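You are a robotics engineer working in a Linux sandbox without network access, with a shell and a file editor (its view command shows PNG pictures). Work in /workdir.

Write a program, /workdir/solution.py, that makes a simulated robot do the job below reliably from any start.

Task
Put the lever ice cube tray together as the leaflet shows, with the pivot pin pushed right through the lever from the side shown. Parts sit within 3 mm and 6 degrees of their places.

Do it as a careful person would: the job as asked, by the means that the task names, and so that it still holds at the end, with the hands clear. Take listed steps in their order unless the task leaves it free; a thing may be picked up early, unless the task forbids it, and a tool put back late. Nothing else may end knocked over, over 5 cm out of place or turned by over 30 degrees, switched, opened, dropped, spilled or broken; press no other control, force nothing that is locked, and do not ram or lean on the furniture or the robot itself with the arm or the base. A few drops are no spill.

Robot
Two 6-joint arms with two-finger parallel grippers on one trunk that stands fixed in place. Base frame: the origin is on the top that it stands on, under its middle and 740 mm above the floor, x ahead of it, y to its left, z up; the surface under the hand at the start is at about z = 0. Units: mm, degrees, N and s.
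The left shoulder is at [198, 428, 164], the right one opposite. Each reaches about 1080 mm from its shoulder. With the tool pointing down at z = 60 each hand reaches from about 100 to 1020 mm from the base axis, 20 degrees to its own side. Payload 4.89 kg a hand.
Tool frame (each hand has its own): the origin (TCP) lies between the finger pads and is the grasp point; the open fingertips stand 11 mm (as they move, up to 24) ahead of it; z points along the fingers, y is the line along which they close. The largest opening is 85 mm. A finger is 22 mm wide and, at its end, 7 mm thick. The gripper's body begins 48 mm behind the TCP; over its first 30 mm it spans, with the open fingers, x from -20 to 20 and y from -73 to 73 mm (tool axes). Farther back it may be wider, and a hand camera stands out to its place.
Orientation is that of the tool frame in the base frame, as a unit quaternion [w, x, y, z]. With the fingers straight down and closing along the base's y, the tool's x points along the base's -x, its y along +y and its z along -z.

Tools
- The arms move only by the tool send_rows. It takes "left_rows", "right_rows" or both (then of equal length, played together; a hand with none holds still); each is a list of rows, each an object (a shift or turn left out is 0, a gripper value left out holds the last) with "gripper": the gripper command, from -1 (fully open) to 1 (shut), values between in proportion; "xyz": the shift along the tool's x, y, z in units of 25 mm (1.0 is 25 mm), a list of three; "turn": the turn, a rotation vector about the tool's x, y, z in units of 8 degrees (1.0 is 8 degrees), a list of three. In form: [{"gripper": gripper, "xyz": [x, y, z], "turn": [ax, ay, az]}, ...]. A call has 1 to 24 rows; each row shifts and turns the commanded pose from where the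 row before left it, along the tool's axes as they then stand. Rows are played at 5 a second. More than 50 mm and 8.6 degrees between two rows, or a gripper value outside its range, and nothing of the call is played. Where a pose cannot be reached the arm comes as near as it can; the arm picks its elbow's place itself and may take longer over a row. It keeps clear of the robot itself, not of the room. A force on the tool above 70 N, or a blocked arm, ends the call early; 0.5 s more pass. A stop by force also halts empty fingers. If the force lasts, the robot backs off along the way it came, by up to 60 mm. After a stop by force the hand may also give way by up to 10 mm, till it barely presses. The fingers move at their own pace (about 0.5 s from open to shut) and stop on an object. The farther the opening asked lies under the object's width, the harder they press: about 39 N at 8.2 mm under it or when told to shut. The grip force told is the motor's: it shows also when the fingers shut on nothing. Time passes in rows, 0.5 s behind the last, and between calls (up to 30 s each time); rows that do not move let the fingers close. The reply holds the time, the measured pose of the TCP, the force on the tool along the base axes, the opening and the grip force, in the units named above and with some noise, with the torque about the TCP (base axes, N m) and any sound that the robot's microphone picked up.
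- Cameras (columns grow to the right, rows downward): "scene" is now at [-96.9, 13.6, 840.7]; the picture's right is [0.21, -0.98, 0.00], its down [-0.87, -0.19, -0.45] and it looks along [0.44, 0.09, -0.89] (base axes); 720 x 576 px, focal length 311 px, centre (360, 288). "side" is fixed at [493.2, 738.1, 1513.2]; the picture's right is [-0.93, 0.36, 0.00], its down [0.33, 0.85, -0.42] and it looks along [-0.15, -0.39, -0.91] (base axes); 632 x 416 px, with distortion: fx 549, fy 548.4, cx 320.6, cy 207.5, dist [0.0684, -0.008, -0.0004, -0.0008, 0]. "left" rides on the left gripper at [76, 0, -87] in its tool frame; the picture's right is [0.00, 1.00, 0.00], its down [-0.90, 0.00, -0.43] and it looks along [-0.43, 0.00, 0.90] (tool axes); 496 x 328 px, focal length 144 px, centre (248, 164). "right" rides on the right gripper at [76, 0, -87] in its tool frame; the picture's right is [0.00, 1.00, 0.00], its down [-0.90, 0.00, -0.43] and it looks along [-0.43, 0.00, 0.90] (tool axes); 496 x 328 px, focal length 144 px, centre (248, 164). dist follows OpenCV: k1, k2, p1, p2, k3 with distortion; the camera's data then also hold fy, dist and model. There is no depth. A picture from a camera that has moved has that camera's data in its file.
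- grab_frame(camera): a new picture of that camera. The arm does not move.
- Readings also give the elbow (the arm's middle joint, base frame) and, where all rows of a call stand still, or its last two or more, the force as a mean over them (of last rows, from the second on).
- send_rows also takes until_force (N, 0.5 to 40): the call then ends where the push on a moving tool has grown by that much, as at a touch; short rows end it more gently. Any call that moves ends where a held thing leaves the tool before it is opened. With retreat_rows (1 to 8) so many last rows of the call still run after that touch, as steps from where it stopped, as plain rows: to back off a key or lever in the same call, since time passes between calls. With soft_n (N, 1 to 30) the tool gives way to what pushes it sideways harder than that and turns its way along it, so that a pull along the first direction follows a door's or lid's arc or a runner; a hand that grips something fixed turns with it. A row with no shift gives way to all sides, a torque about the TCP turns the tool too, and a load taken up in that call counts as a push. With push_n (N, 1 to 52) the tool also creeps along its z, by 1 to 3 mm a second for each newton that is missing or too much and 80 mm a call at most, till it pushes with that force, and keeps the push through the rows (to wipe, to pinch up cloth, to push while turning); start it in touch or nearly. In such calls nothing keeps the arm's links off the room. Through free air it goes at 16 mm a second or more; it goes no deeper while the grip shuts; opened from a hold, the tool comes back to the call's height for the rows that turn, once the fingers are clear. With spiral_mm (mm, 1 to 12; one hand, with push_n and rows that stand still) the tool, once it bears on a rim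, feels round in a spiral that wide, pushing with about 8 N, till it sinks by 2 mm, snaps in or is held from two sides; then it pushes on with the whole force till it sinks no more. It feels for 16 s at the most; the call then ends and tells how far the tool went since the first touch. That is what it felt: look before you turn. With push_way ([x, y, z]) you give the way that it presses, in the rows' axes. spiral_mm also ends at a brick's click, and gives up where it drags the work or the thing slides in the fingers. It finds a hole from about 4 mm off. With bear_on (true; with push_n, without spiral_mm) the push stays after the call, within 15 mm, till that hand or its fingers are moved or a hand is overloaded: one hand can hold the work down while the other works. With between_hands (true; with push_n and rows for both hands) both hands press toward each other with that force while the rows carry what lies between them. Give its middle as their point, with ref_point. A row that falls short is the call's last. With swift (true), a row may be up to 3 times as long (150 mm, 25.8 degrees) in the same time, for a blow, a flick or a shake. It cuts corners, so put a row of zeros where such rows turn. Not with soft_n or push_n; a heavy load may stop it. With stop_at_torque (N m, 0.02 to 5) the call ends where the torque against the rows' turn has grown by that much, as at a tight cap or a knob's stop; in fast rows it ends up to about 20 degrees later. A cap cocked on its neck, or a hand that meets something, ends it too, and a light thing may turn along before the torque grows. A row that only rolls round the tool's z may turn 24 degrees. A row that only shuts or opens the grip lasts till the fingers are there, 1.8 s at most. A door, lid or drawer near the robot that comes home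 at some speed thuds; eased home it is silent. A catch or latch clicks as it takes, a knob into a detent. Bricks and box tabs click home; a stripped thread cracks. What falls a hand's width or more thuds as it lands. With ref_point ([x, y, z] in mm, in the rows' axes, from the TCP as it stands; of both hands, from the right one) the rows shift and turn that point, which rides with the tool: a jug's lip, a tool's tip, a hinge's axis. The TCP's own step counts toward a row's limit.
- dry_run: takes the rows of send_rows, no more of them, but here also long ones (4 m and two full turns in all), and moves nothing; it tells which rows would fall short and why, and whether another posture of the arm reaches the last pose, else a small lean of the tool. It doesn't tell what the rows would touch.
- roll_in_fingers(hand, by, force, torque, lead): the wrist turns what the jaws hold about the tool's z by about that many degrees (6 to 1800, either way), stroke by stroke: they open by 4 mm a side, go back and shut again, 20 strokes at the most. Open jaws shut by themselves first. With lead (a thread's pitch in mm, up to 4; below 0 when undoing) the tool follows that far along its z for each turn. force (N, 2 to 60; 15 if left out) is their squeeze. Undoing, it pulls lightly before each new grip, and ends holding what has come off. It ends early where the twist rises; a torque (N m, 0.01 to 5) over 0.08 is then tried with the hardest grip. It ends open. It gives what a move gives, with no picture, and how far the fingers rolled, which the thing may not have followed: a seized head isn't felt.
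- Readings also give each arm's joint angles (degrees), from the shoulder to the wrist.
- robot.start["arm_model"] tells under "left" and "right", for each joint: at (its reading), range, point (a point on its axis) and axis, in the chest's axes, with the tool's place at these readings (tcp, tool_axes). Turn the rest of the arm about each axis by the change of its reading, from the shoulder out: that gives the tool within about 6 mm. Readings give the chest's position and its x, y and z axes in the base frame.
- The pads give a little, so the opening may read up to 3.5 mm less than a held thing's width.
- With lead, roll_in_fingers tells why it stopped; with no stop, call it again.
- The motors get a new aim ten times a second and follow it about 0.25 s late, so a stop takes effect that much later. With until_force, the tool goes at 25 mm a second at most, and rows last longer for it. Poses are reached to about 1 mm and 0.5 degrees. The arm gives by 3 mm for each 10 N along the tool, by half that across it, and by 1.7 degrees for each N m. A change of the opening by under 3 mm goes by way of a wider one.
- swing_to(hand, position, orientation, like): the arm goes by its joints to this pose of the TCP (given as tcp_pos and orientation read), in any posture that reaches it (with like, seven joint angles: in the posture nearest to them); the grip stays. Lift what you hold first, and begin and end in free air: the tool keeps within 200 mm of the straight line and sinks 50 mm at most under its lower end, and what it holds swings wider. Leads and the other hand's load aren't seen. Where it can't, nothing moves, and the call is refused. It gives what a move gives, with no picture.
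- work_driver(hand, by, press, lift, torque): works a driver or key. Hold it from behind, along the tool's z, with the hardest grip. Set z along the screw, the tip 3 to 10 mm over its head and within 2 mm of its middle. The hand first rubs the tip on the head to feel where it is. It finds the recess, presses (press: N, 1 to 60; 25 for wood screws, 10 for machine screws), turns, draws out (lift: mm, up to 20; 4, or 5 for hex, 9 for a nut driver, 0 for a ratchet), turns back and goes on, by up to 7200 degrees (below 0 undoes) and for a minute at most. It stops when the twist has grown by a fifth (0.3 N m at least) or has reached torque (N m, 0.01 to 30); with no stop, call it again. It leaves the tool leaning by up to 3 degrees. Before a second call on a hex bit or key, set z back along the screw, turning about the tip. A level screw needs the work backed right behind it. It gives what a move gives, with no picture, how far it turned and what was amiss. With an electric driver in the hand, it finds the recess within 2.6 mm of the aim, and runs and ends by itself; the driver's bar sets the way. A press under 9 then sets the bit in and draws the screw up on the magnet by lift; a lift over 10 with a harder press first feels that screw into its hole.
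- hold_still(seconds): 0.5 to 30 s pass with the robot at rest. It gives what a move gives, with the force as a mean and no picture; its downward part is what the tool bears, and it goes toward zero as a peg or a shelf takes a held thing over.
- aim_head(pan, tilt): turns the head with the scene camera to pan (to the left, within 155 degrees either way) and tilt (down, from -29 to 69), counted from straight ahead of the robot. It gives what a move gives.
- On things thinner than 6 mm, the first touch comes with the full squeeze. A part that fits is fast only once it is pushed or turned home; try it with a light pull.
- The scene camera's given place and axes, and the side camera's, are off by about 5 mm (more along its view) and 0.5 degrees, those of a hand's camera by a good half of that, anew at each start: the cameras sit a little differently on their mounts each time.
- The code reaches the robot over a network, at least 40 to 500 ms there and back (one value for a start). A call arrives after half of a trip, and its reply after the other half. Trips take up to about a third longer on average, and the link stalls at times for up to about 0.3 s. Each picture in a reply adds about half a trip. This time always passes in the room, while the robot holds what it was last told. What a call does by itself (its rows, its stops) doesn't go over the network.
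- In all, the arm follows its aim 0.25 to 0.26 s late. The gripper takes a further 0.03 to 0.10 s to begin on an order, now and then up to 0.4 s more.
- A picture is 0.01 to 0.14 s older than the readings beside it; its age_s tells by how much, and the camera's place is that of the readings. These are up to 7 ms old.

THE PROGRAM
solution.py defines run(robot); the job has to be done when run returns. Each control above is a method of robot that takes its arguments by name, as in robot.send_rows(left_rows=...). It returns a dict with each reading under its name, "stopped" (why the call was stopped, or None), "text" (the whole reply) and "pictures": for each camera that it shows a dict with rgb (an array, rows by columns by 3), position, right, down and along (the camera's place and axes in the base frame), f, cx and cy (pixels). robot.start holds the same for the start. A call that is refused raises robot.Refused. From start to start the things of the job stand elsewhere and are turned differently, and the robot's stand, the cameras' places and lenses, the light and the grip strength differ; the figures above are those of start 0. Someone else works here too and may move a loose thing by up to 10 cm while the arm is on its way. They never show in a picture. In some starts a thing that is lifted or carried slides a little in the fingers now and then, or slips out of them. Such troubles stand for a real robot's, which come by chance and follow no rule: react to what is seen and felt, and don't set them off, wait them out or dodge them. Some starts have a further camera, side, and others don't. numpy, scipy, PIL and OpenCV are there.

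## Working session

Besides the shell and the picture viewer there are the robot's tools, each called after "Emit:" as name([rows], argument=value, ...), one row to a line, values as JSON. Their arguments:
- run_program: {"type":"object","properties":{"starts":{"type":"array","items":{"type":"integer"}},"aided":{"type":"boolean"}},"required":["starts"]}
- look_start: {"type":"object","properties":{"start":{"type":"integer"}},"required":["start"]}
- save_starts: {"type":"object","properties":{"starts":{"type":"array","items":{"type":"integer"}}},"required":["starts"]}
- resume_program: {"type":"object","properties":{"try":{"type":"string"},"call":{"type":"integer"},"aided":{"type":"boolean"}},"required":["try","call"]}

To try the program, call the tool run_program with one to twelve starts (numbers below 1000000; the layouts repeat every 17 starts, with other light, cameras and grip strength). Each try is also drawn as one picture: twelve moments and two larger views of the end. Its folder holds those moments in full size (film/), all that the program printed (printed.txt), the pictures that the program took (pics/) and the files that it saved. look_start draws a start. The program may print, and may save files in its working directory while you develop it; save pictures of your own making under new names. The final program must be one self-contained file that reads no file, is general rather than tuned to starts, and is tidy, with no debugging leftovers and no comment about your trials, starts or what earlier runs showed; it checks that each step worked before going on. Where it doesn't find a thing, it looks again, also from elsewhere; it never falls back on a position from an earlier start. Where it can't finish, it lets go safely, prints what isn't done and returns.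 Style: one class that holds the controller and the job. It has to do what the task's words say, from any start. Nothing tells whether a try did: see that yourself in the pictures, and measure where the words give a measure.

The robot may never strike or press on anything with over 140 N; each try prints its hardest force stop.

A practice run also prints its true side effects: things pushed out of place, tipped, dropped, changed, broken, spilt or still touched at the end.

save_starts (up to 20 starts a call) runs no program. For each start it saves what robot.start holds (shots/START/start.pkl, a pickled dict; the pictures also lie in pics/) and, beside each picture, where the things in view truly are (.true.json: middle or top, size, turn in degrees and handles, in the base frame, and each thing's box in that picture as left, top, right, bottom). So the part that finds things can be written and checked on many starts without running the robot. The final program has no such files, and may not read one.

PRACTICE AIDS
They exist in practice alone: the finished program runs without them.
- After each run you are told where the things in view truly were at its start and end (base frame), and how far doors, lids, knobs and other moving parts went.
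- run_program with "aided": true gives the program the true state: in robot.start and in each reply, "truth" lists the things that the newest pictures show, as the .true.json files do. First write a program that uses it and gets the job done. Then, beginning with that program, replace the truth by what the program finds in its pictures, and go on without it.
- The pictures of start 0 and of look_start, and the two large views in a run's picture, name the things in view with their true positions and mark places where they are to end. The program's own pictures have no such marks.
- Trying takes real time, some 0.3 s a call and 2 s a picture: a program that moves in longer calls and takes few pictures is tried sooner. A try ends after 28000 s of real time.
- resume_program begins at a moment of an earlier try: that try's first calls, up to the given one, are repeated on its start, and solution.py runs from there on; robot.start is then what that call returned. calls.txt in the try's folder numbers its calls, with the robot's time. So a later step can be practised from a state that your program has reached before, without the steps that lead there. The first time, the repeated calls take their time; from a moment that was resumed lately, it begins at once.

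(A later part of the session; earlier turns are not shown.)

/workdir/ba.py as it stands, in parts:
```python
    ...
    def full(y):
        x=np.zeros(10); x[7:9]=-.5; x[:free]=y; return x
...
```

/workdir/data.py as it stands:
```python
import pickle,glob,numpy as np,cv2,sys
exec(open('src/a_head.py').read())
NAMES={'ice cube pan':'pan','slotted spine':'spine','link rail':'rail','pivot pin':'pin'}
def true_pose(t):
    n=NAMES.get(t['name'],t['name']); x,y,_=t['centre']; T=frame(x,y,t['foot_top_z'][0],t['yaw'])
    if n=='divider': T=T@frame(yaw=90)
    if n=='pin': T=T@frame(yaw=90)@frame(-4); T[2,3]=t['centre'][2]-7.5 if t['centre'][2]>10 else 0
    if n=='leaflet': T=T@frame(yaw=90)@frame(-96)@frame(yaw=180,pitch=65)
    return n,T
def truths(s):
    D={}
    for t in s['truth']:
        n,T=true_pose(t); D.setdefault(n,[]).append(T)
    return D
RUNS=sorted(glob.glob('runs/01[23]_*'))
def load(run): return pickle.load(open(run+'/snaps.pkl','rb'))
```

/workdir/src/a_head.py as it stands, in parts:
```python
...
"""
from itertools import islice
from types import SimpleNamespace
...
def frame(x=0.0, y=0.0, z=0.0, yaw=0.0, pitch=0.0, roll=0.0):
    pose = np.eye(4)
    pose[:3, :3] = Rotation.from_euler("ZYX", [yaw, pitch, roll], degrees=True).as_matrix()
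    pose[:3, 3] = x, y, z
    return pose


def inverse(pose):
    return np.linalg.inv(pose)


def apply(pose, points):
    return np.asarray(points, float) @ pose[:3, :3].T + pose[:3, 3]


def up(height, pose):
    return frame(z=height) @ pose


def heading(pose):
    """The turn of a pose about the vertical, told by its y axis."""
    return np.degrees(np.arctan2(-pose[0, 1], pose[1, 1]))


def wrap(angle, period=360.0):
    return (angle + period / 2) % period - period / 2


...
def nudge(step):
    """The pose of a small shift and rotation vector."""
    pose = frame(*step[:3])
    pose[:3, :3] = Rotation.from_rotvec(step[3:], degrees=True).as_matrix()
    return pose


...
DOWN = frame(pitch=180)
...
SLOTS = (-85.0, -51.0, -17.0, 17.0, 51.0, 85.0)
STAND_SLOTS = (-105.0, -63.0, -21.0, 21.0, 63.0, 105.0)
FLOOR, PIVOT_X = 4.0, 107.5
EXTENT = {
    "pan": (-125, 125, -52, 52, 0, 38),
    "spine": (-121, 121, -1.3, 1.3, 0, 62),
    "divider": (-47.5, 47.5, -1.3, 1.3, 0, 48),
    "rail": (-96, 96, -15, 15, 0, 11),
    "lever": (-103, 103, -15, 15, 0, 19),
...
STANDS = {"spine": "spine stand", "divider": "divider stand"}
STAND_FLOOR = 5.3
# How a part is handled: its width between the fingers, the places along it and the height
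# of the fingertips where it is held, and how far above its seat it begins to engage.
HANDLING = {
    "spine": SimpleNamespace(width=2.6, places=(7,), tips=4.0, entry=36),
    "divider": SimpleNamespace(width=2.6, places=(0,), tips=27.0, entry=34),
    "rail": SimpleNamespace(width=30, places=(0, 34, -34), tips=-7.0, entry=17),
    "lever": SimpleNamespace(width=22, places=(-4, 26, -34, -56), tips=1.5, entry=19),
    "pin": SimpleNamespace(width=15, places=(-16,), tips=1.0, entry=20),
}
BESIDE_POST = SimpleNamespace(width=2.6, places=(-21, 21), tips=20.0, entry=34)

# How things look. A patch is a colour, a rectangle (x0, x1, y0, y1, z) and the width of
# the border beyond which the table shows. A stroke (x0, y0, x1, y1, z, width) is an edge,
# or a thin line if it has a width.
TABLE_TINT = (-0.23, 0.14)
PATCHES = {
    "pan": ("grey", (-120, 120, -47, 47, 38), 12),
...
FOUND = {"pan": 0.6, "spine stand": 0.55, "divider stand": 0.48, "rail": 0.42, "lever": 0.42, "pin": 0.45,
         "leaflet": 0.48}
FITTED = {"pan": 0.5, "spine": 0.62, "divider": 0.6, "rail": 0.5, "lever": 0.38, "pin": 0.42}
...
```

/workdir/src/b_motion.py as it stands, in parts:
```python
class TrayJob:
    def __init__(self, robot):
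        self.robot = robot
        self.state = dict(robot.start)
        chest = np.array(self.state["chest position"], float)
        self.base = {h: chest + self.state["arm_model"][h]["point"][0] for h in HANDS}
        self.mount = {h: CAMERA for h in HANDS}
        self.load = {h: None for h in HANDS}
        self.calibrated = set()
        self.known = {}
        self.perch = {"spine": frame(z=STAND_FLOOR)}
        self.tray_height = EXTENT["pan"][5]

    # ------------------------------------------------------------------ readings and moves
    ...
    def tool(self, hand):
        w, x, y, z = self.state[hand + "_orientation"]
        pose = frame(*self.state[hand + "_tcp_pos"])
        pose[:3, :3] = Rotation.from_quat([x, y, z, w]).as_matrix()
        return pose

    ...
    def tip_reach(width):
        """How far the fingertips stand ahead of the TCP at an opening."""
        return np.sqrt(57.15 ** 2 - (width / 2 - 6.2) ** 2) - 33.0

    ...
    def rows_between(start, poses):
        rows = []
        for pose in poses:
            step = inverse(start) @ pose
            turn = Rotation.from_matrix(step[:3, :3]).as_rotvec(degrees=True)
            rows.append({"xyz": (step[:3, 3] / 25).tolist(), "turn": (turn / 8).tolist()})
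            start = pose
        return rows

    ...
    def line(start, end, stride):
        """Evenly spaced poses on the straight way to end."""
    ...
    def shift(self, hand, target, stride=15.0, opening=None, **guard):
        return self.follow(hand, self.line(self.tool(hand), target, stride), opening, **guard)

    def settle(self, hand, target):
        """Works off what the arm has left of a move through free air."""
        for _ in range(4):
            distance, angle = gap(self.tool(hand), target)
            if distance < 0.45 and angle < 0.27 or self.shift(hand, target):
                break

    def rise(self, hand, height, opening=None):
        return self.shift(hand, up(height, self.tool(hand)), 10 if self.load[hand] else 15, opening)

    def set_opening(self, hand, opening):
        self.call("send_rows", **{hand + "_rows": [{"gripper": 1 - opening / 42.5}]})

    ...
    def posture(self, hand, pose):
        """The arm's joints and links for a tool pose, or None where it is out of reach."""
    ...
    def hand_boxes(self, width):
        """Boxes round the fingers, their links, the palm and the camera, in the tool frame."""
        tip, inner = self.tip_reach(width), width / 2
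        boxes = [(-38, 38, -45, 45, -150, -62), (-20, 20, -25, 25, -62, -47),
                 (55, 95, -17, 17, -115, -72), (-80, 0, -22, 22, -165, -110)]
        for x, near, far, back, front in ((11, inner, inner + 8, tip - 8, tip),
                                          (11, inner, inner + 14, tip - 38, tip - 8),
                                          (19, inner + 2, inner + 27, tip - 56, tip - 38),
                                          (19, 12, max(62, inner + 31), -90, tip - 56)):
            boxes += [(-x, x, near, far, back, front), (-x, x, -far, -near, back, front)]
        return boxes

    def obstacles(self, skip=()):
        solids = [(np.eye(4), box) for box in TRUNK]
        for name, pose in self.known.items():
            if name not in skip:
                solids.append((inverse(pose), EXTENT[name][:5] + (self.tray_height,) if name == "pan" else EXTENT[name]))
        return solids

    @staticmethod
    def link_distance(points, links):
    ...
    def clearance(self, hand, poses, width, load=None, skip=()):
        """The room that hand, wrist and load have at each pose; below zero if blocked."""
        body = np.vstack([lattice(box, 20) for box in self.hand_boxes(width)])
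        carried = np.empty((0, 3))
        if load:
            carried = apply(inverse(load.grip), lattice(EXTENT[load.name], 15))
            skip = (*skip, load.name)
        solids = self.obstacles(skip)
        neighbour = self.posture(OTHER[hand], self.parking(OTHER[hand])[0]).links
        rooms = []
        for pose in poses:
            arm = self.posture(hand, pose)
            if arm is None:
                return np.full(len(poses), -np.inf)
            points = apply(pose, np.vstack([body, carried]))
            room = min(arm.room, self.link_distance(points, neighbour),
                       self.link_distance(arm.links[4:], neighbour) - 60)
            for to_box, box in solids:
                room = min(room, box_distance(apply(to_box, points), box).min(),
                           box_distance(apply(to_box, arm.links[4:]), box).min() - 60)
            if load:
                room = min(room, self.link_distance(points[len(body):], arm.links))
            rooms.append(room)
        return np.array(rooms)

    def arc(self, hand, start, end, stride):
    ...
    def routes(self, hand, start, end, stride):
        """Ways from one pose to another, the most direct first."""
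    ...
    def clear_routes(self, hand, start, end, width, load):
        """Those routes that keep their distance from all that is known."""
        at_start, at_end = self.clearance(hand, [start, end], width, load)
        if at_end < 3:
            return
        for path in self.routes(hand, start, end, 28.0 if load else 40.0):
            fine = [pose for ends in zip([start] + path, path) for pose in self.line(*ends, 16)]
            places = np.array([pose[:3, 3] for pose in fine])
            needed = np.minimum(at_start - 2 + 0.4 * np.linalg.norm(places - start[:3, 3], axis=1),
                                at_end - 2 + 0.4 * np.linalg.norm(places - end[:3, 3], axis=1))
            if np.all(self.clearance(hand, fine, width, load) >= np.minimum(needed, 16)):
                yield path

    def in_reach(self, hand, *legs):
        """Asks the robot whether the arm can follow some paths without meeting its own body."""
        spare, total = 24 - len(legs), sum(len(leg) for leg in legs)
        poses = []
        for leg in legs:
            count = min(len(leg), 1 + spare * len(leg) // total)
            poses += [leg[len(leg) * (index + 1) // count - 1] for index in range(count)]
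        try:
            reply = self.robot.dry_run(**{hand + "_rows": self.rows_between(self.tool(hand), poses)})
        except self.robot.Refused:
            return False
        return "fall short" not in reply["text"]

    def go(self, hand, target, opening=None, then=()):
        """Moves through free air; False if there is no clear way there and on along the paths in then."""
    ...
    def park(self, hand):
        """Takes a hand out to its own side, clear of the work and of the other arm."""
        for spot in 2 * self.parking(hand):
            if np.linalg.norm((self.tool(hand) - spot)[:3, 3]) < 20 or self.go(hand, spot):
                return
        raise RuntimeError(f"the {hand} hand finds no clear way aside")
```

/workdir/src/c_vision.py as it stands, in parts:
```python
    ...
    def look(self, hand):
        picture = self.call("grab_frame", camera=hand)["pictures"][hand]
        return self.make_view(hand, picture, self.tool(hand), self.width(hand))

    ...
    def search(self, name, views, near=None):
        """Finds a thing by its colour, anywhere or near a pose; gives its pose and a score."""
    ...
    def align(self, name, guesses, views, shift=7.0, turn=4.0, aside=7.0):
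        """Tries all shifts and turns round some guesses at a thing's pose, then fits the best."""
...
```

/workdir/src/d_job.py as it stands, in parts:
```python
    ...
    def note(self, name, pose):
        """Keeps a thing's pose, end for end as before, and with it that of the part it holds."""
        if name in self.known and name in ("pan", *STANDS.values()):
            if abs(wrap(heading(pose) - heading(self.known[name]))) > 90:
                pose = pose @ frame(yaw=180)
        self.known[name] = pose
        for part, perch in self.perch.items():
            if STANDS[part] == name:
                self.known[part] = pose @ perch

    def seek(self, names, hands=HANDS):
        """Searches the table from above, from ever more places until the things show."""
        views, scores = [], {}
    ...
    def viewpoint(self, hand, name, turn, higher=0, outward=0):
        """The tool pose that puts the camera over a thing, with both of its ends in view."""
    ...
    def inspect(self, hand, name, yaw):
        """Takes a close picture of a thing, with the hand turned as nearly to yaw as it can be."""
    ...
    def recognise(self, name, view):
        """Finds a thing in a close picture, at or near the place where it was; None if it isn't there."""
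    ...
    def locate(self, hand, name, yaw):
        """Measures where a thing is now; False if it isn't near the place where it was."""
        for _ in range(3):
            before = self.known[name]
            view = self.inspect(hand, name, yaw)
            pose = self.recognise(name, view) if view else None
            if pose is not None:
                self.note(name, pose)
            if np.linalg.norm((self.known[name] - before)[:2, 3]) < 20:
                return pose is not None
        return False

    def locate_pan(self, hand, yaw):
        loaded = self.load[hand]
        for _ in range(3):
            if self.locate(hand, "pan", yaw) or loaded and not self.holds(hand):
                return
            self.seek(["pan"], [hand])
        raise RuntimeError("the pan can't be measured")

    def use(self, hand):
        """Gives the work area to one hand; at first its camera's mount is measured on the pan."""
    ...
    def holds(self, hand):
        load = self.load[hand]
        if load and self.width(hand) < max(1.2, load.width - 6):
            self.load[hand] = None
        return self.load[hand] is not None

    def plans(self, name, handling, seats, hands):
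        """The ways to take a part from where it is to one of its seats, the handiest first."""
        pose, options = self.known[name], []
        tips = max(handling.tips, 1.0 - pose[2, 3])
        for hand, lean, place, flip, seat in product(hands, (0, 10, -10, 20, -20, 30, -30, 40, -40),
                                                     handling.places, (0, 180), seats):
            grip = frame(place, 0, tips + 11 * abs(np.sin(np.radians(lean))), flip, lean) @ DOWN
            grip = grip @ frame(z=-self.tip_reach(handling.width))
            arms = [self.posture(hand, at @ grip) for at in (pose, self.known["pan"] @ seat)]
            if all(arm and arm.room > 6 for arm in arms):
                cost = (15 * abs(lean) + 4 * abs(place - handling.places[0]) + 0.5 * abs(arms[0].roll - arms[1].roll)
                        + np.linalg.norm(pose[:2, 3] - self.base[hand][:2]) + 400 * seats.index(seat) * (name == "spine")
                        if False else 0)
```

```bash
cd /workdir && python - <<'E'
p='src/d_job.py'; s=open(p).read()
s=s[:s.index('    def plans(')]
s=s.replace('''        self.known[name] = pose
        for part, perch in self.perch.items():
            if STANDS[part] == name:
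                self.known[part] = pose @ perch
''','''        self.known[name] = pose
        for part, perch in self.perch.items():
            if name == STANDS[part]:
                self.known[part] = pose @ perch
            elif name == part:
                self.known[STANDS[part]] = pose @ inverse(perch)
''')
s=s.replace('''"""Keeps a thing's pose, end for end as before, and with it that of the part it holds."""''','''"""Keeps a thing's pose, end for end as before; a stand and its plate go together."""''')
s=s.replace('''        """Measures where a thing is now; False if it isn't near the place where it was."""
        for _ in range(3):
            before = self.known[name]
            view = self.inspect(hand, name, yaw)
            pose = self.recognise(name, view) if view else None
''','''        """Measures where a thing is now. False if it isn't near its last place, None if there is no view."""
        for _ in range(3):
            before = self.known[name]
            view = self.inspect(hand, name, yaw)
            if view is None:
                return None
            pose = self.recognise(name, view)
''')
s+='''    def in_tray(self, name):
        place = (inverse(self.known["pan"]) @ self.known[name])[:3, 3]
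        return abs(place[0]) < 125 and abs(place[1]) < 45

    def plans(self, hand, name, handling, seat):
        """The ways in which a hand can take a part to its seat in the tray, the handiest first."""
        pose, pan, options = self.known[name], self.known["pan"], []
        seats = [seat, seat @ frame(yaw=180)] if name in ("divider", "rail") else [seat]
        for lean, place, flip, seat in product((0, 10, -10, 20, -20, 30, -30, 40, -40), handling.places, (0, 180), seats):
            tips = max(handling.tips, 1.0 - pose[2, 3]) + 11 * abs(np.sin(np.radians(lean)))
            grip = frame(place, 0, tips, flip, lean) @ DOWN @ frame(z=-self.tip_reach(handling.width))
            arms = [self.posture(hand, at) for at in (pose @ grip, pan @ seat @ grip, self.tool(hand))]
            if all(arm and arm.room > 8 for arm in arms[:2]):
                rolls = [arm.roll if arm else 0 for arm in arms]
                cost = (15 * abs(lean) + 4 * abs(abs(place) - abs(handling.places[0]))
                        + 0.5 * abs(rolls[1] - rolls[0]) + 0.2 * abs(rolls[2] - rolls[0]))
                options.append(SimpleNamespace(hand=hand, name=name, grip=grip, seat=seat, origin=pose, cost=cost,
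                                               width=handling.width, entry=handling.entry))
        under = (name, STANDS.get(name), "rail rest", "pan" if self.in_tray(name) else None)
        for plan in sorted(options, key=lambda option: option.cost):
            grasp, seated = pose @ plan.grip, pan @ plan.seat @ plan.grip
            openings = [plan.width + play for play in (24, 12)
                        if self.clearance(hand, [grasp, up(30, grasp)], plan.width + play, skip=under).min() > 2.5]
            if not openings or self.clearance(hand, [seated], plan.width + 8, skip=("pan", name))[0] < 5:
                continue
            carry = next(self.clear_routes(hand, up(LIFT, grasp), self.over_seat(plan), plan.width, plan), None)
            if carry:
                plan.opening, plan.legs = openings[0], ([grasp], [up(LIFT, grasp)], carry, [seated])
                yield plan

    def over_seat(self, plan, offset=np.eye(4)):
        """The tool pose that holds a part over its seat, clear of the tray."""
        return up(self.tray_height + 20 - plan.seat[2, 3], self.known["pan"] @ plan.seat @ offset @ plan.grip)

    def take(self, name, handling, seat):
        """Finds a part and lifts it; gives the plan for it, or None if it wasn't found or held."""
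        first = {hand: next(self.plans(hand, name, handling, seat), None) for hand in HANDS}

        def effort(hand):
            distance = sum(np.linalg.norm(self.known[name][:2, 3] - at[:2])
                           for at in (self.base[hand], 0.5 * (self.tool(hand)[:3, 3] + self.base[hand])))
            return distance / 2 + (first[hand].cost if first[hand] else 600)

        for hand in sorted(HANDS, key=effort):
            self.use(hand)
            if not self.in_tray(name):
                found = self.locate(hand, name, heading(self.known[name] @ first[hand].grip if first[hand]
                                                        else self.tool(hand)))
                if found is None:
                    continue
                if not found:
                    self.missing(name)
                    return None
            for plan in islice(self.plans(hand, name, handling, seat), 14):
                grasp = plan.origin @ plan.grip
                top = max(plan.origin[2, 3] + EXTENT[name][5], self.tray_height * self.in_tray(name))
                for height in (40, 80):
                    hover = up(top + height - grasp[2, 3], grasp)
                    if self.go(hand, hover, plan.opening, plan.legs):
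                        return plan if self.pick(plan, hover) else None
        if name == "spine":
            self.known["pan"] = self.known["pan"] @ frame(yaw=180)
        self.seek([STANDS.get(name, name)])
        return None

    def missing(self, name):
        """A part isn't where it was: there is the next divider to try, or the table to search."""
        if name == "divider":
            self.next_divider()
        else:
            self.seek([STANDS.get(name, name)])

    def pick(self, plan, hover):
        hand, grasp = plan.hand, plan.origin @ plan.grip
        self.settle(hand, hover)
        self.shift(hand, grasp, 5, until_force=8)
        if (self.tool(hand) - grasp)[2, 3] < 4:
            self.set_opening(hand, 0)
            error = (inverse(grasp) @ self.tool(hand))[:3, 3]
            plan.grip = plan.grip @ frame(error[0], 0, error[2])
            self.load[hand] = plan
            if self.holds(hand) and self.width(hand) < plan.width + 2.5:
                self.rise(hand, LIFT)
                if self.holds(hand):
                    return True
            elif plan.name == "divider" and not self.holds(hand) and not self.in_tray("divider"):
                self.next_divider()
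            self.load[hand] = None
            self.set_opening(hand, plan.opening)
        self.shift(hand, up(max(0, (hover - self.tool(hand))[2, 3]), self.tool(hand)))
        return False

    def release(self, plan):
        self.set_opening(plan.hand, plan.width + 8)
        self.load[plan.hand] = None
        self.rise(plan.hand, self.tray_height + 40 - self.tool(plan.hand)[2, 3])

    def put_back(self, plan):
        """Sets a held part down where it was taken, or else where the hand is."""
        hand = plan.hand
        grasp = plan.origin @ plan.grip
        if any(self.go(hand, up(height, grasp)) for height in (LIFT, LIFT + 40)):
            self.settle(hand, up(LIFT, grasp))
        if self.holds(hand):
            depth = (self.tool(hand) - grasp)[2, 3] + 3
            self.shift(hand, up(-depth, self.tool(hand)), 4, until_force=6)
            self.release(plan)

    def approach(self, plan, offset):
        """Measures the pan and brings the held part over its seat."""
        hand = plan.hand
        self.locate_pan(hand, heading(self.over_seat(plan)))
        seated = self.known["pan"] @ plan.seat @ plan.grip
        return self.holds(hand) and self.go(hand, self.over_seat(plan, offset), then=[[seated]])

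    def lower_in(self, plan):
        """Lowers the held part into its seat; where it stands proud, tries a little to one side."""
        hand = plan.hand
        for attempt, (along, across) in enumerate(NUDGES):
            if not self.approach(plan, frame(along, across)):
                return False
            aim = self.known["pan"] @ plan.seat @ frame(along, across) @ plan.grip
            self.shift(hand, up(plan.entry + 18, aim), 10)
            self.settle(hand, up(plan.entry + 18, aim))
            self.shift(hand, up(-3, aim), 4, until_force=8)
            proud = (self.tool(hand) - aim)[2, 3]
            if not self.holds(hand) or proud < (7 if attempt == 0 and plan.name == "rail" else 14.5):
                return True
            self.rise(hand, (self.over_seat(plan) - self.tool(hand))[2, 3])
        return False

    def pivot_place(self, hand):
        pose, _ = self.align("pan", [self.known["pan"]], [self.look(hand)], aside=12, turn=5)
        return apply(pose, [PIVOT_X, 0, 0])

    def push_in(self, plan):
        """Pushes the held pin through the lever. A pin that misses shoves the light tray along."""
        hand = plan.hand
        for across, height in PIN_NUDGES:
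            if not self.approach(plan, frame(-32, across)):
                return False

            def at(depth):
                return self.known["pan"] @ plan.seat @ frame(depth, across, height) @ plan.grip

            if not self.shift(hand, at(-32), 5, until_force=6):
                self.settle(hand, at(-32))
                before = self.pivot_place(hand)
                if not any(self.shift(hand, at(depth), 2, until_force=6)
                           or np.linalg.norm(self.pivot_place(hand) - before) > 2.2 for depth in (-16, -7)):
                    self.shift(hand, at(1.5), 2, until_force=6)
                    return True
                self.shift(hand, at(-34), 4)
            self.rise(hand, 40)
        return False

    def feel(self, hand, spot):
        """Presses the shut fingers on a spot; gives how far above it they stop."""
        turns = sorted((0, 180), key=lambda turn: abs(wrap(heading(spot) + turn - heading(self.tool(hand)))))
        for lean, turn in product((0, 15, -15, 30, -30), turns):
            target = spot @ frame(0, 0, 11 * abs(np.sin(np.radians(lean))), turn, lean) @ DOWN
            target = target @ frame(z=-self.tip_reach(0))
            hover = up(self.tray_height + 12 - spot[2, 3], target)
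            if self.go(hand, hover, 0, [[target]]):
                self.shift(hand, up(-7, target), 4, until_force=5)
                height = (self.tool(hand) - target)[2, 3]
                self.rise(hand, (hover - self.tool(hand))[2, 3])
                return height
        return 0.0

    def offset_in_tray(self, hand, name, seat):
        """Looks at a part in the tray; gives its pose relative to its seat, or None if it isn't there."""
        self.known[name] = self.known["pan"] @ seat
        view = self.inspect(hand, name, heading(self.tool(hand)))
        if view is None:
            return np.eye(4)
        pan, share = self.align("pan", [self.known["pan"]], [view])
        if share > FITTED["pan"]:
            self.known["pan"] = pan
        pose, share = self.align(name, [self.known["pan"] @ seat], [view], 9, 12 if name == "pin" else 4)
        if share < 0.8 * FITTED[name]:
            return None
        self.known[name] = pose
        return inverse(self.known["pan"] @ seat) @ pose

    def seated(self, plan):
        """Checks a part that was let go, by touch and by sight; if it is amiss, notes where it lies."""
        hand, name, seat = plan.hand, plan.name, plan.seat
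        if name == "pin":
            return self.pin_home(plan)
        heights = [self.feel(hand, self.known["pan"] @ seat @ frame(*spot)) for spot in TOUCHES[name]]
        if name == "spine" and heights[0] < -5 and heights[1] > 20:
            self.known["pan"] = self.known["pan"] @ frame(yaw=180)
            heights = [self.feel(hand, self.known["pan"] @ seat @ frame(*spot)) for spot in TOUCHES[name]]
        if min(heights) < -4:
            self.known[name] = plan.origin
            return False
        self.known[name] = up(np.mean(heights), self.known["pan"] @ seat)
        if max(heights) > 2.2:
            return False
        if name == "lever":
            offset = self.offset_in_tray(hand, name, seat)
            self.pivot_shift = 0.0 if offset is None else offset[0, 3]
            return abs(self.pivot_shift) < 1.6
        return True

    def pin_home(self, plan):
        """Looks at the pin's knob and pushes it on with the shut fingers while it stands off."""
        hand = plan.hand
        for _ in range(3):
            offset = self.offset_in_tray(hand, "pin", plan.seat)
            if offset is None:
                self.known["pin"] = plan.origin
                return False
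            if offset[0, 3] > -1.8:
                return True
            behind, home = (self.known["pan"] @ plan.seat @ frame(depth, 0, 2) @ plan.grip
                            for depth in (offset[0, 3] - 17, -9.5))
            if self.go(hand, up(35, behind), 0) and not self.shift(hand, behind, 4, until_force=5):
                self.shift(hand, home, 2, until_force=6)
                self.shift(hand, behind, 4)
            self.rise(hand, 35)
        return False

    def install(self, name, seat, handling=None):
        """Takes a part and puts it in its seat, anew until it is found to sit there."""
        for _ in range(12):
            plan = self.take(name, handling or HANDLING[name], seat)
            if plan is None:
                continue
            if self.push_in(plan) if name == "pin" else self.lower_in(plan):
                self.tray_height = max(self.tray_height, seat[2, 3] + EXTENT[name][5])
                self.release(plan)
                if self.seated(plan):
                    del self.known[name]
                    return
            elif self.holds(plan.hand):
                self.put_back(plan)
        raise RuntimeError(f"the {name} doesn't go into its place")

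    # ------------------------------------------------------------------ the job

    def survey(self):
        for hand in HANDS:
            self.rise(hand, max(0, 340 - self.tool(hand)[2, 3]))
        self.seek(["leaflet", "pan", "spine stand", "divider stand", "rail", "lever", "pin"])
        self.known["rail rest"] = up(-self.known["rail"][2, 3], self.known["rail"])

    def fit_spine(self):
        """The post goes to that end of the pan where a hand has the most room for the pin."""
        def room(pan):
            poses = [pan @ frame(PIVOT_X, -39, 75, yaw) @ DOWN for yaw in (90, -90)]
            rooms = [self.clearance(hand, [pose], 25, skip=("pan", "spine", "rail", "lever", "pin"))[0]
                     for hand in HANDS for pose in poses]
            return np.clip(rooms, 0, 60).sum() + 0.1 * apply(pan, [PIVOT_X, 0, 0]) @ [1, -1, 0]

        self.known["pan"] = max(self.known["pan"], self.known["pan"] @ frame(yaw=180), key=room)
        self.install("spine", frame(z=FLOOR))
        del self.perch["spine"]

    def next_divider(self):
        """Turns to the next slot of the stand, starting at the end that is nearer to the pan."""
        if not self.stand_slots:
            if "divider" in self.perch:
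                self.seek(["divider stand"])
            stand, pan = self.known["divider stand"], self.known["pan"]
            self.stand_slots = sorted(STAND_SLOTS, key=lambda x: np.linalg.norm((stand @ frame(x) - pan)[:2, 3]))
        self.perch["divider"] = frame(self.stand_slots.pop(0), 0, STAND_FLOOR, 90)
        self.note("divider stand", self.known["divider stand"])

    def fit_dividers(self):
        for slot in SLOTS:
            self.next_divider()
            self.install("divider", frame(slot, 0, FLOOR, -90), BESIDE_POST if slot == SLOTS[-1] else None)
        del self.perch["divider"]

    def fit_rail(self):
        self.install("rail", frame(z=36))

    def fit_lever(self):
        self.install("lever", frame(15.5, 0, 47))

    def fit_pin(self):
        self.install("pin", frame(PIVOT_X + 0.6 * self.pivot_shift, -7, 50.5, 90))

    def withdraw(self):
        for hand in HANDS:
            try:
                if self.holds(hand):
                    self.put_back(self.load[hand])
                self.park(hand)
            except (RuntimeError, self.robot.Refused) as trouble:
                print(trouble)

    def run(self):
        steps = {"survey": self.survey, "spine": self.fit_spine, "dividers": self.fit_dividers,
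                 "link rail": self.fit_rail, "lever": self.fit_lever, "pivot pin": self.fit_pin}
        try:
            for name in list(steps):
                steps[name]()
                del steps[name]
            print("The tray is assembled.")
        except (RuntimeError, self.robot.Refused) as trouble:
            print(f"Not done: {', '.join(steps)} ({trouble}).")
        self.withdraw()
'''
open(p,'w').write(s)
p='src/a_head.py'; s=open(p).read()
s=s.replace("import islice","import islice, product")
s=s.replace('''tips=20.0, entry=34)
''','''tips=20.0, entry=34)
LIFT = 66.0
NUDGES = ((0, 0), (-1.5, 0), (1.5, 0), (0, 1), (0, -1), (-3.5, 0), (3.5, 0), (-6, 0), (6, 0))
PIN_NUDGES = ((0, 0), (0, 1.8), (1.5, 0), (-1.5, 0), (0, -1.5), (0, 3.5))
TOUCHES = {"spine": [(108, 3.5, 62), (-100, 3.5, 32)], "divider": [(0, 3.5, 48)],
           "rail": [(0, 0, 6)], "lever": [(-15, 0, 17)]}
''')
open(p,'w').write(s)
p='src/b_motion.py'; s=open(p).read()
s=s.replace('''        self.tray_height = EXTENT["pan"][5]
''','''        self.stand_slots = []
        self.tray_height = EXTENT["pan"][5]
        self.pivot_shift = 0.0
''')
open(p,'w').write(s)
E
cat > src/z_final.py <<'E'


def run(robot):
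    TrayJob(robot).run()
E
cat > src/z_debug.py <<'E'


def run(robot):
    import pickle, sys, functools, traceback, time
    np.set_printoptions(precision=1, suppress=True, linewidth=200)
    NAMES = {'ice cube pan': 'pan', 'slotted spine': 'spine', 'link rail': 'rail', 'pivot pin': 'pin'}
    job = TrayJob(robot)
    snaps, log, stack, last = [], [], [], {'truth': None}
    out = sys.stdout
    sys.stdout = open('log.txt', 'w')

    def true_pose(t):
        n = NAMES.get(t['name'], t['name']); x, y, _ = t['centre']; T = frame(x, y, t['foot_top_z'][0], t['yaw'])
        if n == 'divider': T = T @ frame(yaw=90)
        if n == 'pin': T = T @ frame(yaw=90) @ frame(-4)
        if n == 'leaflet': T = T @ frame(yaw=90) @ frame(-96) @ frame(yaw=180, pitch=65)
        return n, T

    def versus(name, P):
        C = [(true_pose(t)[1], t) for t in last['truth'] or [] if true_pose(t)[0] == name]
        if not C or P is None: return ''
        T, t = min(C, key=lambda c: np.linalg.norm((c[0] - P)[:2, 3])); d = inverse(T) @ P
        return f"err {d[:3, 3]} {wrap(heading(P) - heading(T), 360 if name in ('spine', 'lever', 'pin') else 180):.1f} tilt {t['tilt']}"

    def say(*a): print(f"{job.state['t']:4.0f}", ' ' * len(stack), *a, flush=True)

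    def wrapper(name, report):
        inner = getattr(job, name)

        def outer(*a, **k):
            stack.append(name)
            try: r = inner(*a, **k)
            finally: stack.pop()
            text = report(r, *a, **k)
            if text: say(name, text)
            return r
        setattr(job, name, outer)

    plain = job.call

    def call(control, **k):
        r = plain(control, **k)
        if r.get('truth') is not None and control == 'grab_frame': last['truth'] = r['truth']
        log.append(dict(control=control, args=k, tag='/'.join(stack), reply={a: b for a, b in r.items() if a != 'pictures'}))
        if control == 'grab_frame':
            h = k['camera']; L = job.load[h]
            snaps.append(dict(tag='/'.join(stack), hand=h, pic=r['pictures'][h], tool=job.tool(h), width=job.width(h), t=job.state['t'],
                              truth=r.get('truth'), mount=job.mount[h], known=dict(job.known), load=L and (L.name, L.grip)))
            if L and r.get('truth'):
                E = job.tool(h) @ inverse(L.grip); x = EXTENT[L.name]
                c = apply(E, [(x[0] + x[1]) / 2, 0, x[5] / 2])
                C = [t for t in r['truth'] if true_pose(t)[0] == L.name]
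                if C:
                    t = min(C, key=lambda t: np.linalg.norm(t['centre'] - c)); d = (t['centre'] - c) @ E[:3, :3]
                    if np.abs(d).max() > 1.5: say('INHAND', L.name, d, 'tilt', t['tilt'])
        elif (r['stopped'] and 'changed' not in r['stopped']) or r.get('sound'):
            say('STOP', '/'.join(stack), r['stopped'], r.get('sound'))
        return r
    job.call = call

    def placed(r, plan):
        text = f'{plan.name} {r}'
        return text

    def inhand(r, plan):
        s = job.state; h = plan.hand
        d = inverse(job.known['pan'] @ plan.seat @ plan.grip) @ job.tool(h)
        return f"{plan.name} {r} off {d[:3, 3]} F {np.array(s[h + '_ft_force']) @ job.tool(h)[:3, :3]} w {job.width(h)}"

    wrapper('search', lambda r, n, v, near=None: f'{n} {r[1]:.2f} {versus(n, r[0])}' if near is None or r[1] < FOUND[n] else '')
    wrapper('align', lambda r, n, *a, **k: f'{n} {r[1]:.2f} {versus(n, r[0])} #{len(snaps) - 1}')
    wrapper('fit', lambda r, n, *a, **k: f'cal {r[1]:.2f} {len(a[1])} {versus(n, r[0])}' if k.get('calibrate') else '')
    wrapper('go', lambda r, h, T, *a, **k: '' if r else f'FAIL {h} {T[:3, 3]} {heading(T):.0f}')
    wrapper('locate', lambda r, h, n, y: '' if r else f'{n} {r}')
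    wrapper('seek', lambda r, n, *a: str(n))
    wrapper('pick', lambda r, p, hv: f'{p.hand} {p.name} {r} grip {p.grip[:3, 3]} x {p.grip[:3, 0]} w {job.width(p.hand)}')
    wrapper('approach', lambda r, p, o: f'{r} {o[:2, 3]}' if not r or o[:2, 3].any() else '')
    wrapper('lower_in', inhand); wrapper('push_in', inhand)
    wrapper('pivot_place', lambda r, h: str(r))
    wrapper('feel', lambda r, *a: f'{r:.1f}')
    wrapper('offset_in_tray', lambda r, h, n, s: f'{n} {None if r is None else (r[:2, 3], round(heading(r), 1))}')
    wrapper('seated', placed); wrapper('put_back', placed)
    wrapper('missing', lambda r, n: n)
    for n in ('inspect', 'park', 'use', 'release', 'take', 'settle'): wrapper(n, lambda *a, **k: '')
    try:
        job.run()
    except Exception:
        print(traceback.format_exc())
    finally:
        say('cpu', time.process_time())
        pickle.dump(snaps, open('snaps.pkl', 'wb')); pickle.dump(log, open('log.pkl', 'wb'))
        sys.stdout.close(); sys.stdout = out
        print([l for l in open('log.txt') if l.startswith(('The tray', 'Not done', 'Traceback'))])
E
cat > build.sh <<'E'
#!/bin/sh
cd /workdir; ( cat src/a_head.py; echo; echo; cat src/b_motion.py src/c_vision.py; echo; cat src/d_job.py src/z_$1.py ) | cat -s > /tmp/sol.py
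python - <<'P'
import re
s=open('/tmp/sol.py').read()
s=re.sub(r'\n\n(def |class |# The robot\.)',r'\n\n\n\1',s)
open('/workdir/solution.py','w').write(s)
P
python -m py_compile solution.py && wc -l solution.py
E
chmod +x build.sh; ./build.sh debug; python -m pyflakes solution.py 2>/dev/null | head; grep -n "Trouble\|LEAFLET_SLOPE\|PIVOT_Z\|PLATE" solution.py; tail -c 300 src/c_vision.py
```

```text
1201 solution.py
 + prior
                step = np.linalg.solve(system, slopes.T @ (weight * aim) - prior @ values[loose])
            values[loose] += step
        found, mount = place(0)
        if calibrate:
            self.mount[views[0].hand] = mount
        return found, float(np.minimum(support, 1).mean())
```

```bash
cd /workdir && cat > mock.py <<'E'
import sys,pickle,time,glob,json,traceback,inspect as ins
from data import *
exec(''.join(open(f'src/{n}.py').read() for n in('a_head','b_motion','c_vision','d_job')))
np.set_printoptions(precision=1,suppress=True,linewidth=190)
class Robot:
    class Refused(Exception): pass
    def dry_run(self,**k): return {'text':''}
class Mock(TrayJob):
    def call(self,control,**k):
        if control!='send_rows': return {}
        fn=[f.function for f in ins.stack(0)]
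        for h in HANDS:
            rows=k.get(h+'_rows')
            if not rows: continue
            T=self.tool(h)
            for r in rows:
                step=np.array(list(np.array(r.get('xyz',[0,0,0]))*25)+list(np.array(r.get('turn',[0,0,0]))*8))
                assert np.linalg.norm(step[:3])<=50 and np.linalg.norm(step[3:])<=8.6,(fn[:5],step)
                T=T@nudge(step); self.state['t']+=.2
                if 'gripper' in r:
                    w=42.5*(1-r['gripper'])
                    if 'pick' in fn and w==0: w=self.cur.width
                    self.state[h+'_width']=w
            self.state['t']+=.8
            if 'until_force' in k and 'feel' in fn: T=up(7,T)
            if 'until_force' in k and 'lower_in' in fn: T=up(3,T)
            x,y,z,w=Rotation.from_matrix(T[:3,:3]).as_quat()
            self.state[h+'_tcp_pos']=T[:3,3]; self.state[h+'_orientation']=[w,x,y,z]
        return {'stopped':None}
    def pick(self,p,hv):
        self.cur=p; self.notes.append(f"{p.hand[0]}{p.name[:3]}{'' if abs(p.grip[2,0])<.01 else round(np.degrees(np.arcsin(p.grip[2,0])))}"); r=super().pick(p,hv); self.W[p.name]=None; return r
    def look(self,h): return SimpleNamespace(hand=h)
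    def search(self,n,v,near=None): return (self.W[n] if self.W.get(n) is not None else self.known[n]),.9
    def align(self,n,g,v,*a,**k): return (self.W[n] if self.W.get(n) is not None and n!='divider' and n!='pan' else g[0]),.9
    def fit(self,n,p,*a,**k): return p,.9
    def go(self,h,T,*a,**k):
        r=super().go(h,T,*a,**k)
        if not r: self.fails.append(ins.stack(0)[1].function[:4])
        return r
def world(run):
    T={}
    for s in load(run)[:10]:
        for n,L in truths(s).items(): T.setdefault(n,L[0])
    return T
if __name__=='__main__':
  from collections import Counter
  seen=set()
  for run in RUNS:
    n=int(run.split('start')[1])%17
    if n in seen or (len(sys.argv)>1 and str(n) not in sys.argv[1:]): continue
    seen.add(n); r=Robot(); r.start=pickle.load(open(f'shots/{n}/start.pkl','rb'))
    j=Mock(r); j.W=world(run); j.notes=[]; j.fails=[]; t=time.time()
    try: j.run()
    except Exception: traceback.print_exc()
    print(n,f"sim {j.state['t']:.0f} cpu {time.time()-t:.0f}",' '.join(j.notes),dict(Counter(j.fails)),flush=True)
E
timeout 550 python mock.py
```

```text
The tray is assembled.
0 sim 416 cpu 7 rspi ldiv ldiv ldiv ldiv ldiv ldiv rrai rlev-10 rpin {}
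The tray is assembled.
1 sim 420 cpu 14 rspi ldiv10 ldiv10 ldiv10 ldiv10 ldiv10 ldiv10 rrai rlev10 rpin {'<gen': 2, 'insp': 1}
The tray is assembled.
2 sim 427 cpu 8 rspi ldiv ldiv ldiv ldiv10 ldiv10 ldiv rrai rlev10 rpin {}
Not done: pivot pin (the pin doesn't go into its place).
4 sim 950 cpu 34 rspi ldiv ldiv ldiv ldiv ldiv ldiv rrai rlev {'insp': 36}
Not done: lever, pivot pin (the lever doesn't go into its place).
5 sim 762 cpu 220 rspi ldiv ldiv ldiv ldiv ldiv ldiv rrai {'feel': 1, '<gen': 2, 'insp': 240}
The tray is assembled.
8 sim 408 cpu 6 rspi ldiv ldiv ldiv ldiv ldiv ldiv rrai rlev10 rpin {}
Not done: lever, pivot pin (the lever doesn't go into its place).
3 sim 777 cpu 160 rspi rdiv ldiv ldiv ldiv ldiv ldiv rrai {'insp': 263}
```

```bash
cd /workdir && cat > dbg3.py <<'E'
from mock import *
for n,name,seat in((4,'pin',frame(PIVOT_X,-7,50.5,90)),(5,'lever',frame(15.5,0,47)),(3,'lever',frame(15.5,0,47))):
    run=[r for r in RUNS if int(r.split('start')[1])%17==n][0]
    r=Robot(); r.start=pickle.load(open(f'shots/{n}/start.pkl','rb'))
    j=Mock(r); W=world(run); j.known={k:v for k,v in W.items() if k not in('spine','divider','rail')}; j.tray_height=66
    print(n,{k:(v[:2,3],round(heading(v))) for k,v in j.known.items()})
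    for h in HANDS:
        print(h,'view',[[round(float(j.clearance(h,[j.viewpoint(h,name,t,a,b)],85)[0]),0) for t in(0,90,180,270)] for a,b in((0,0),(50,60),(120,120))])
        for yaw in(0,180):
            j.known['pan']=W['pan']@frame(yaw=yaw)
            print('  ',yaw,[(round(p.cost),p.grip[0,3].round()) for p in islice(j.plans(h,name,HANDLING[name],seat),4)])
        for flip in(0,180):
            g=frame(HANDLING[name].places[0],0,1,flip)@DOWN@frame(z=-24); P=W[name]@g; a=j.posture(h,P)
            print('   grasp',a and round(a.room),{k:round(float(j.clearance(h,[P],27,skip=[q for q in j.known if q!=k])[0])) for k in j.known if a})
E
python dbg3.py
```

```text
4 {'pan': (array([241., -33.]), 107), 'lever': (array([ 303., -335.]), -81), 'pin': (array([ 282. , -197.7]), -5), 'divider stand': (array([265., 262.]), -116), 'rail rest': (array([ 384., -313.]), -88), 'spine stand': (array([ 467., -288.]), -90), 'leaflet': (array([566.4, -63.6]), 175)}
left view [[25.0, 1.0, 1.0, -4.0], [73.0, 52.0, -9.0, -14.0], [50.0, 57.0, -42.0, -25.0]]
   0 []
   180 []
   grasp 239 {'pan': -9, 'lever': 10, 'pin': 6, 'divider stand': 67, 'rail rest': 67, 'spine stand': 67, 'leaflet': 67}
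   grasp 97 {'pan': -9, 'lever': 10, 'pin': 6, 'divider stand': 67, 'rail rest': 67, 'spine stand': 67, 'leaflet': 67}
right view [[25.0, 1.0, 1.0, 46.0], [83.0, 51.0, 51.0, 79.0], [158.0, 124.0, 63.0, 125.0]]
   0 []
   180 []
   grasp 46 {'pan': -9, 'lever': 10, 'pin': 6, 'divider stand': 46, 'rail rest': 46, 'spine stand': 46, 'leaflet': 46}
   grasp 40 {'pan': -9, 'lever': 10, 'pin': 6, 'divider stand': 40, 'rail rest': 40, 'spine stand': 40, 'leaflet': 40}
5 {'pan': (array([201., -99.]), 29), 'lever': (array([ 192., -307.]), 157), 'pin': (array([475.6, -86.9]), -31), 'divider stand': (array([267., 226.]), -89), 'leaflet': (array([569. ,  38.7]), 179), 'rail rest': (array([ 366., -326.]), -65), 'spine stand': (array([ 493., -401.]), -72)}
left view [[-48.0, -78.0, -73.0, -7.0], [-95.0, -70.0, -64.0, -55.0], [-79.0, -inf, -inf, -58.0]]
   0 []
   180 []
   grasp 80 {'pan': -56, 'lever': -56, 'pin': -56, 'divider stand': -56, 'leaflet': -56, 'rail rest': -56, 'spine stand': -56}
   grasp 168 {'pan': -56, 'lever': -56, 'pin': -56, 'divider stand': -56, 'leaflet': -56, 'rail rest': -56, 'spine stand': -56}
right view [[25.0, -inf, 29.0, 41.0], [57.0, 75.0, 101.0, 78.0], [71.0, 130.0, 171.0, 145.0]]
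   0 []
   180 []
   grasp None {}
   grasp None {}
3 {'pan': (array([375., -15.]), -169), 'lever': (array([ 191., -496.]), -101), 'pin': (array([ 410.2, -252.4]), 20), 'divider stand': (array([367., 212.]), -86), 'leaflet': (array([562.2, -33. ]), 171), 'rail rest': (array([ 339., -429.]), -114), 'spine stand': (array([ 468., -450.]), -77)}
left view [[-inf, -inf, -88.0, -inf], [-inf, -inf, -inf, -inf], [-inf, -inf, -inf, -inf]]
   0 []
   180 []
   grasp None {}
   grasp None {}
right view [[25.0, 43.0, -inf, -inf], [89.0, 121.0, 66.0, -inf], [181.0, 200.0, 83.0, 124.0]]
   0 []
   180 []
   grasp None {}
   grasp None {}
```

```bash
cd /workdir && cat > dbg3.py <<'E'
from mock import *
for n,name,seat in((5,'lever',frame(15.5,0,47)),(3,'lever',frame(15.5,0,47))):
    run=[r for r in RUNS if int(r.split('start')[1])%17==n][0]
    print(run,[l for l in open(run+'/log.txt') if l.startswith('lever grip')])
    r=Robot(); r.start=pickle.load(open(f'shots/{n}/start.pkl','rb'))
    j=Mock(r); W=world(run); j.known={k:v for k,v in W.items() if k not in('spine','divider','rail')}; j.tray_height=66
    h='right'
    for lean,place,flip in product((20,-20,30,-30,40,-40),(-4,26,-34,-56,70),(0,180)):
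        g=frame(place,0,1.5+11*abs(np.sin(np.radians(lean))),flip,lean)@DOWN@frame(z=-24); P=W[name]@g; a=j.posture(h,P)
        if not a or a.room<0: continue
        L=SimpleNamespace(name=name,grip=g)
        print(lean,place,flip,round(a.room),j.clearance(h,[P,up(30,P)],34,skip=(name,'rail rest')),j.clearance(h,[up(66,P)],22,L),[j.clearance(h,[W['pan']@frame(yaw=y)@seat@g],30,skip=('pan',name)) for y in(0,180)])
E
python dbg3.py
```

```text
Traceback (most recent call last):
  File "/workdir/dbg3.py", line 4, in <module>
    print(run,[l for l in open(run+'/log.txt') if l.startswith('lever grip')])
                          ~~~~^^^^^^^^^^^^^^^^
FileNotFoundError: [Errno 2] No such file or directory: 'runs/012_start22/log.txt'
```

```bash
cd /workdir && sed -i "s#run+'/log.txt'#glob.glob(run+'/log.txt') and run+'/log.txt' or run+'/printed.txt'#" dbg3.py && python dbg3.py
```

```text
runs/012_start22 ['lever grip [-68.   0.  29.] [ 0.94 -0.    0.34]\n']
20 -4 180 2 [ 2.4 27.2] [15.3] [array([24.7]), array([102.9])]
20 -34 180 21 [20.6 43.1] [15.2] [array([22.]), array([126.2])]
20 -56 180 36 [35.7 56.6] [15.1] [array([10.2]), array([116.6])]
-20 -4 0 1 [0.8 0.8] [0.8] [array([40.2]), array([10.4])]
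30 -4 180 33 [32.7 53.6] [15.1] [array([2.7]), array([111.9])]
30 26 180 13 [12.6 35.7] [15.2] [array([22.2]), array([85.9])]
30 -34 180 55 [55.  73.9] [15.1] [array([-14.3]), array([121.])]
30 -56 180 72 [72.4 90. ] [15.1] [array([-24.7]), array([111.3])]
40 -4 180 64 [63.8 80.6] [15.1] [array([-26.6]), array([116.2])]
40 26 180 40 [39.9 58.6] [15.1] [array([-7.8]), array([94.4])]
40 -34 180 89 [ 89.  104.1] [15.1] [array([-inf]), array([115.3])]
40 -56 180 108 [ 82.  101.2] [15.1] [array([-inf]), array([106.3])]
40 70 180 8 [ 8.1 30. ] [15.3] [array([18.9]), array([58.5])]
runs/013_start20 ['lever grip [72.  0. 29.] [-0.87  0.    0.5 ]\n']
20 70 0 20 [20.3 42.8] [15.2] [array([61.3]), array([51.2])]
30 -4 0 3 [ 3.  27.4] [15.1] [array([51.4]), array([51.8])]
30 26 0 23 [22.7 44.6] [15.2] [array([56.6]), array([53.5])]
30 70 0 56 [55.8 74.6] [15.2] [array([65.3]), array([26.1])]
40 -4 0 29 [29.1 48.8] [15.2] [array([51.6]), array([46.3])]
40 26 0 53 [53.1 70.7] [15.2] [array([57.3]), array([35.2])]
40 -34 0 7 [ 7.  29.1] [15.1] [array([46.6]), array([49.])]
40 70 0 91 [ 90.6 105.7] [15.2] [array([56.9]), array([-2.2])]
```

```bash
cd /workdir && python - <<'E'
p='src/b_motion.py'; s=open(p).read()
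s=s.replace('''            if name not in skip:
                solids.append((inverse(pose), EXTENT[name][:5] + (self.tray_height,) if name == "pan" else EXTENT[name]))
''','''            if name not in skip:
                solids.append((inverse(pose), EXTENT[name]))
                if name == "pan":
                    solids.append((inverse(pose), (-100, 119, -15, 15, 0, self.tray_height)))
''')
s=s.replace('''                                          (19, 12, max(62, inner + 31), -90, tip - 56)):''','''                                          (19, 12, min(73, inner + 39), tip - 72, tip - 56),
                                          (19, 12, max(62, inner + 31), -90, tip - 72)):''')
s=s.replace('''        """The room that hand, wrist and load have at each pose; below zero if blocked."""''','''        """Yields the room that hand, wrist and load have at each pose; below zero if blocked."""''')
s=s.replace('''        rooms = []
        for pose in poses:
            arm = self.posture(hand, pose)
            if arm is None:
                return np.full(len(poses), -np.inf)
''','''        for pose in poses:
            arm = self.posture(hand, pose)
            if arm is None:
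                yield -np.inf
                continue
''')
s=s.replace('''            rooms.append(room)
        return np.array(rooms)
''','''            yield room
''')
a=s.index('        for path in self.routes(hand, start, end, 28.0'); b=s.index('    def in_reach(')
s=s[:a]+'''        for margin in (16, 7):
            for path in self.routes(hand, start, end, 28.0 if load else 40.0):
                fine = [pose for ends in zip([start] + path, path) for pose in self.line(*ends, 16)]
                places = np.array([pose[:3, 3] for pose in fine])
                needed = np.minimum(at_start - 2 + 0.4 * np.linalg.norm(places - start[:3, 3], axis=1),
                                    at_end - 2 + 0.4 * np.linalg.norm(places - end[:3, 3], axis=1))
                if all(room >= min(need, margin) for room, need in zip(self.clearance(hand, fine, width, load), needed)):
                    yield path

'''+s[b:]
s=s.replace("if at_end < 3:\n            return\n","if at_end < 3:\n            return\n")
open(p,'w').write(s)

p='src/a_head.py'; s=open(p).read()
s=s.replace("places=(7,), tips=4.0, entry=36","places=(7,), tips=4.0, lift=40, entry=36").replace("tips=27.0, entry","tips=27.0, lift=66, entry").replace("tips=-7.0, entry","tips=-7.0, lift=35, entry")
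s=s.replace("places=(-4, 26, -34, -56), tips=1.5, entry","places=(-4, 26, -34, -56, 70), tips=1.5, lift=40, entry").replace("tips=1.0, entry","tips=1.0, lift=50, entry").replace("tips=20.0, entry","tips=20.0, lift=66, entry")
s=s.replace("LIFT = 66.0\n","")
s=s.replace('''of the fingertips where it is held, and how far above its seat it begins to engage.''','''of the fingertips where it is held, how far it is lifted straight up, and how far above
# its seat it begins to engage.''')
open(p,'w').write(s)

p='src/d_job.py'; s=open(p).read()
s=s.replace("width=handling.width, entry=handling.entry))","**vars(handling)))")
a=s.index('        for plan in sorted(options'); b=s.index('    def over_seat(')
s=s[:a]+'''        for needed, plan in product((2.5, -6), sorted(options, key=lambda option: option.cost)):
            grasp, seated = pose @ plan.grip, pan @ plan.seat @ plan.grip
            openings = [plan.width + play for play in (24, 14, 8)
                        if min(self.clearance(hand, [grasp, up(30, grasp)], plan.width + play, skip=under)) > needed]
            if not openings or min(self.clearance(hand, [seated], plan.width + 8, skip=("pan", name))) < 5:
                continue
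            lifted = up(plan.lift, grasp)
            carry = next(self.clear_routes(hand, lifted, self.over_seat(plan), plan.width, plan), None)
            if carry:
                plan.opening, plan.legs = openings[0], ([grasp], [lifted], carry, [seated])
                yield plan

'''+s[b:]
s=s.replace("self.rise(hand, LIFT)","self.rise(hand, plan.lift)").replace("for height in (LIFT, LIFT + 40)):\n            self.settle(hand, up(LIFT, grasp))","for height in (plan.lift, plan.lift + 40)):\n            self.settle(hand, up(plan.lift, grasp))")
s=s.replace('''            rooms = [self.clearance(hand, [pose], 25, skip=("pan", "spine", "rail", "lever", "pin"))[0]
                     for hand in HANDS for pose in poses]''','''            rooms = [list(self.clearance(hand, poses, 25, skip=("pan", "spine", "rail", "lever", "pin")))
                     for hand in HANDS]''')
open(p,'w').write(s)
E
timeout 570 python mock.py
```

```text
The tray is assembled.
0 sim 416 cpu 8 rspi ldiv ldiv ldiv ldiv ldiv ldiv rrai rlev-10 rpin {}
The tray is assembled.
1 sim 419 cpu 11 rspi ldiv10 ldiv10 ldiv10 ldiv10 ldiv10 ldiv10 rrai rlev10 rpin {'<gen': 2, 'insp': 1}
The tray is assembled.
2 sim 428 cpu 8 rspi ldiv ldiv ldiv ldiv10 ldiv10 ldiv rrai rlev10 rpin {}
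The tray is assembled.
4 sim 412 cpu 6 rspi ldiv ldiv ldiv ldiv ldiv ldiv rrai rlev rpin40 {'take': 1}
The tray is assembled.
5 sim 417 cpu 9 rspi ldiv ldiv ldiv ldiv ldiv ldiv rrai rlev20 rpin {'<gen': 2}
The tray is assembled.
8 sim 408 cpu 6 rspi ldiv ldiv ldiv ldiv ldiv ldiv rrai rlev10 rpin {}
The tray is assembled.
3 sim 426 cpu 9 rspi ldiv ldiv ldiv ldiv ldiv ldiv rrai rlev30 rpin {'insp': 1}
The tray is assembled.
6 sim 429 cpu 8 rspi ldiv ldiv ldiv ldiv ldiv10 ldiv10 rrai rlev20 rpin {}
The tray is assembled.
7 sim 411 cpu 8 rspi ldiv10 ldiv10 ldiv10 ldiv10 ldiv10 ldiv rrai10 rlev10 rpin {}
The tray is assembled.
9 sim 427 cpu 7 rspi ldiv ldiv ldiv ldiv ldiv ldiv rrai rlev-10 rpin {'insp': 1}
The tray is assembled.
10 sim 425 cpu 11 rspi ldiv ldiv ldiv ldiv ldiv ldiv rrai rlev rpin {'<gen': 2, 'feel': 3, 'insp': 1}
```

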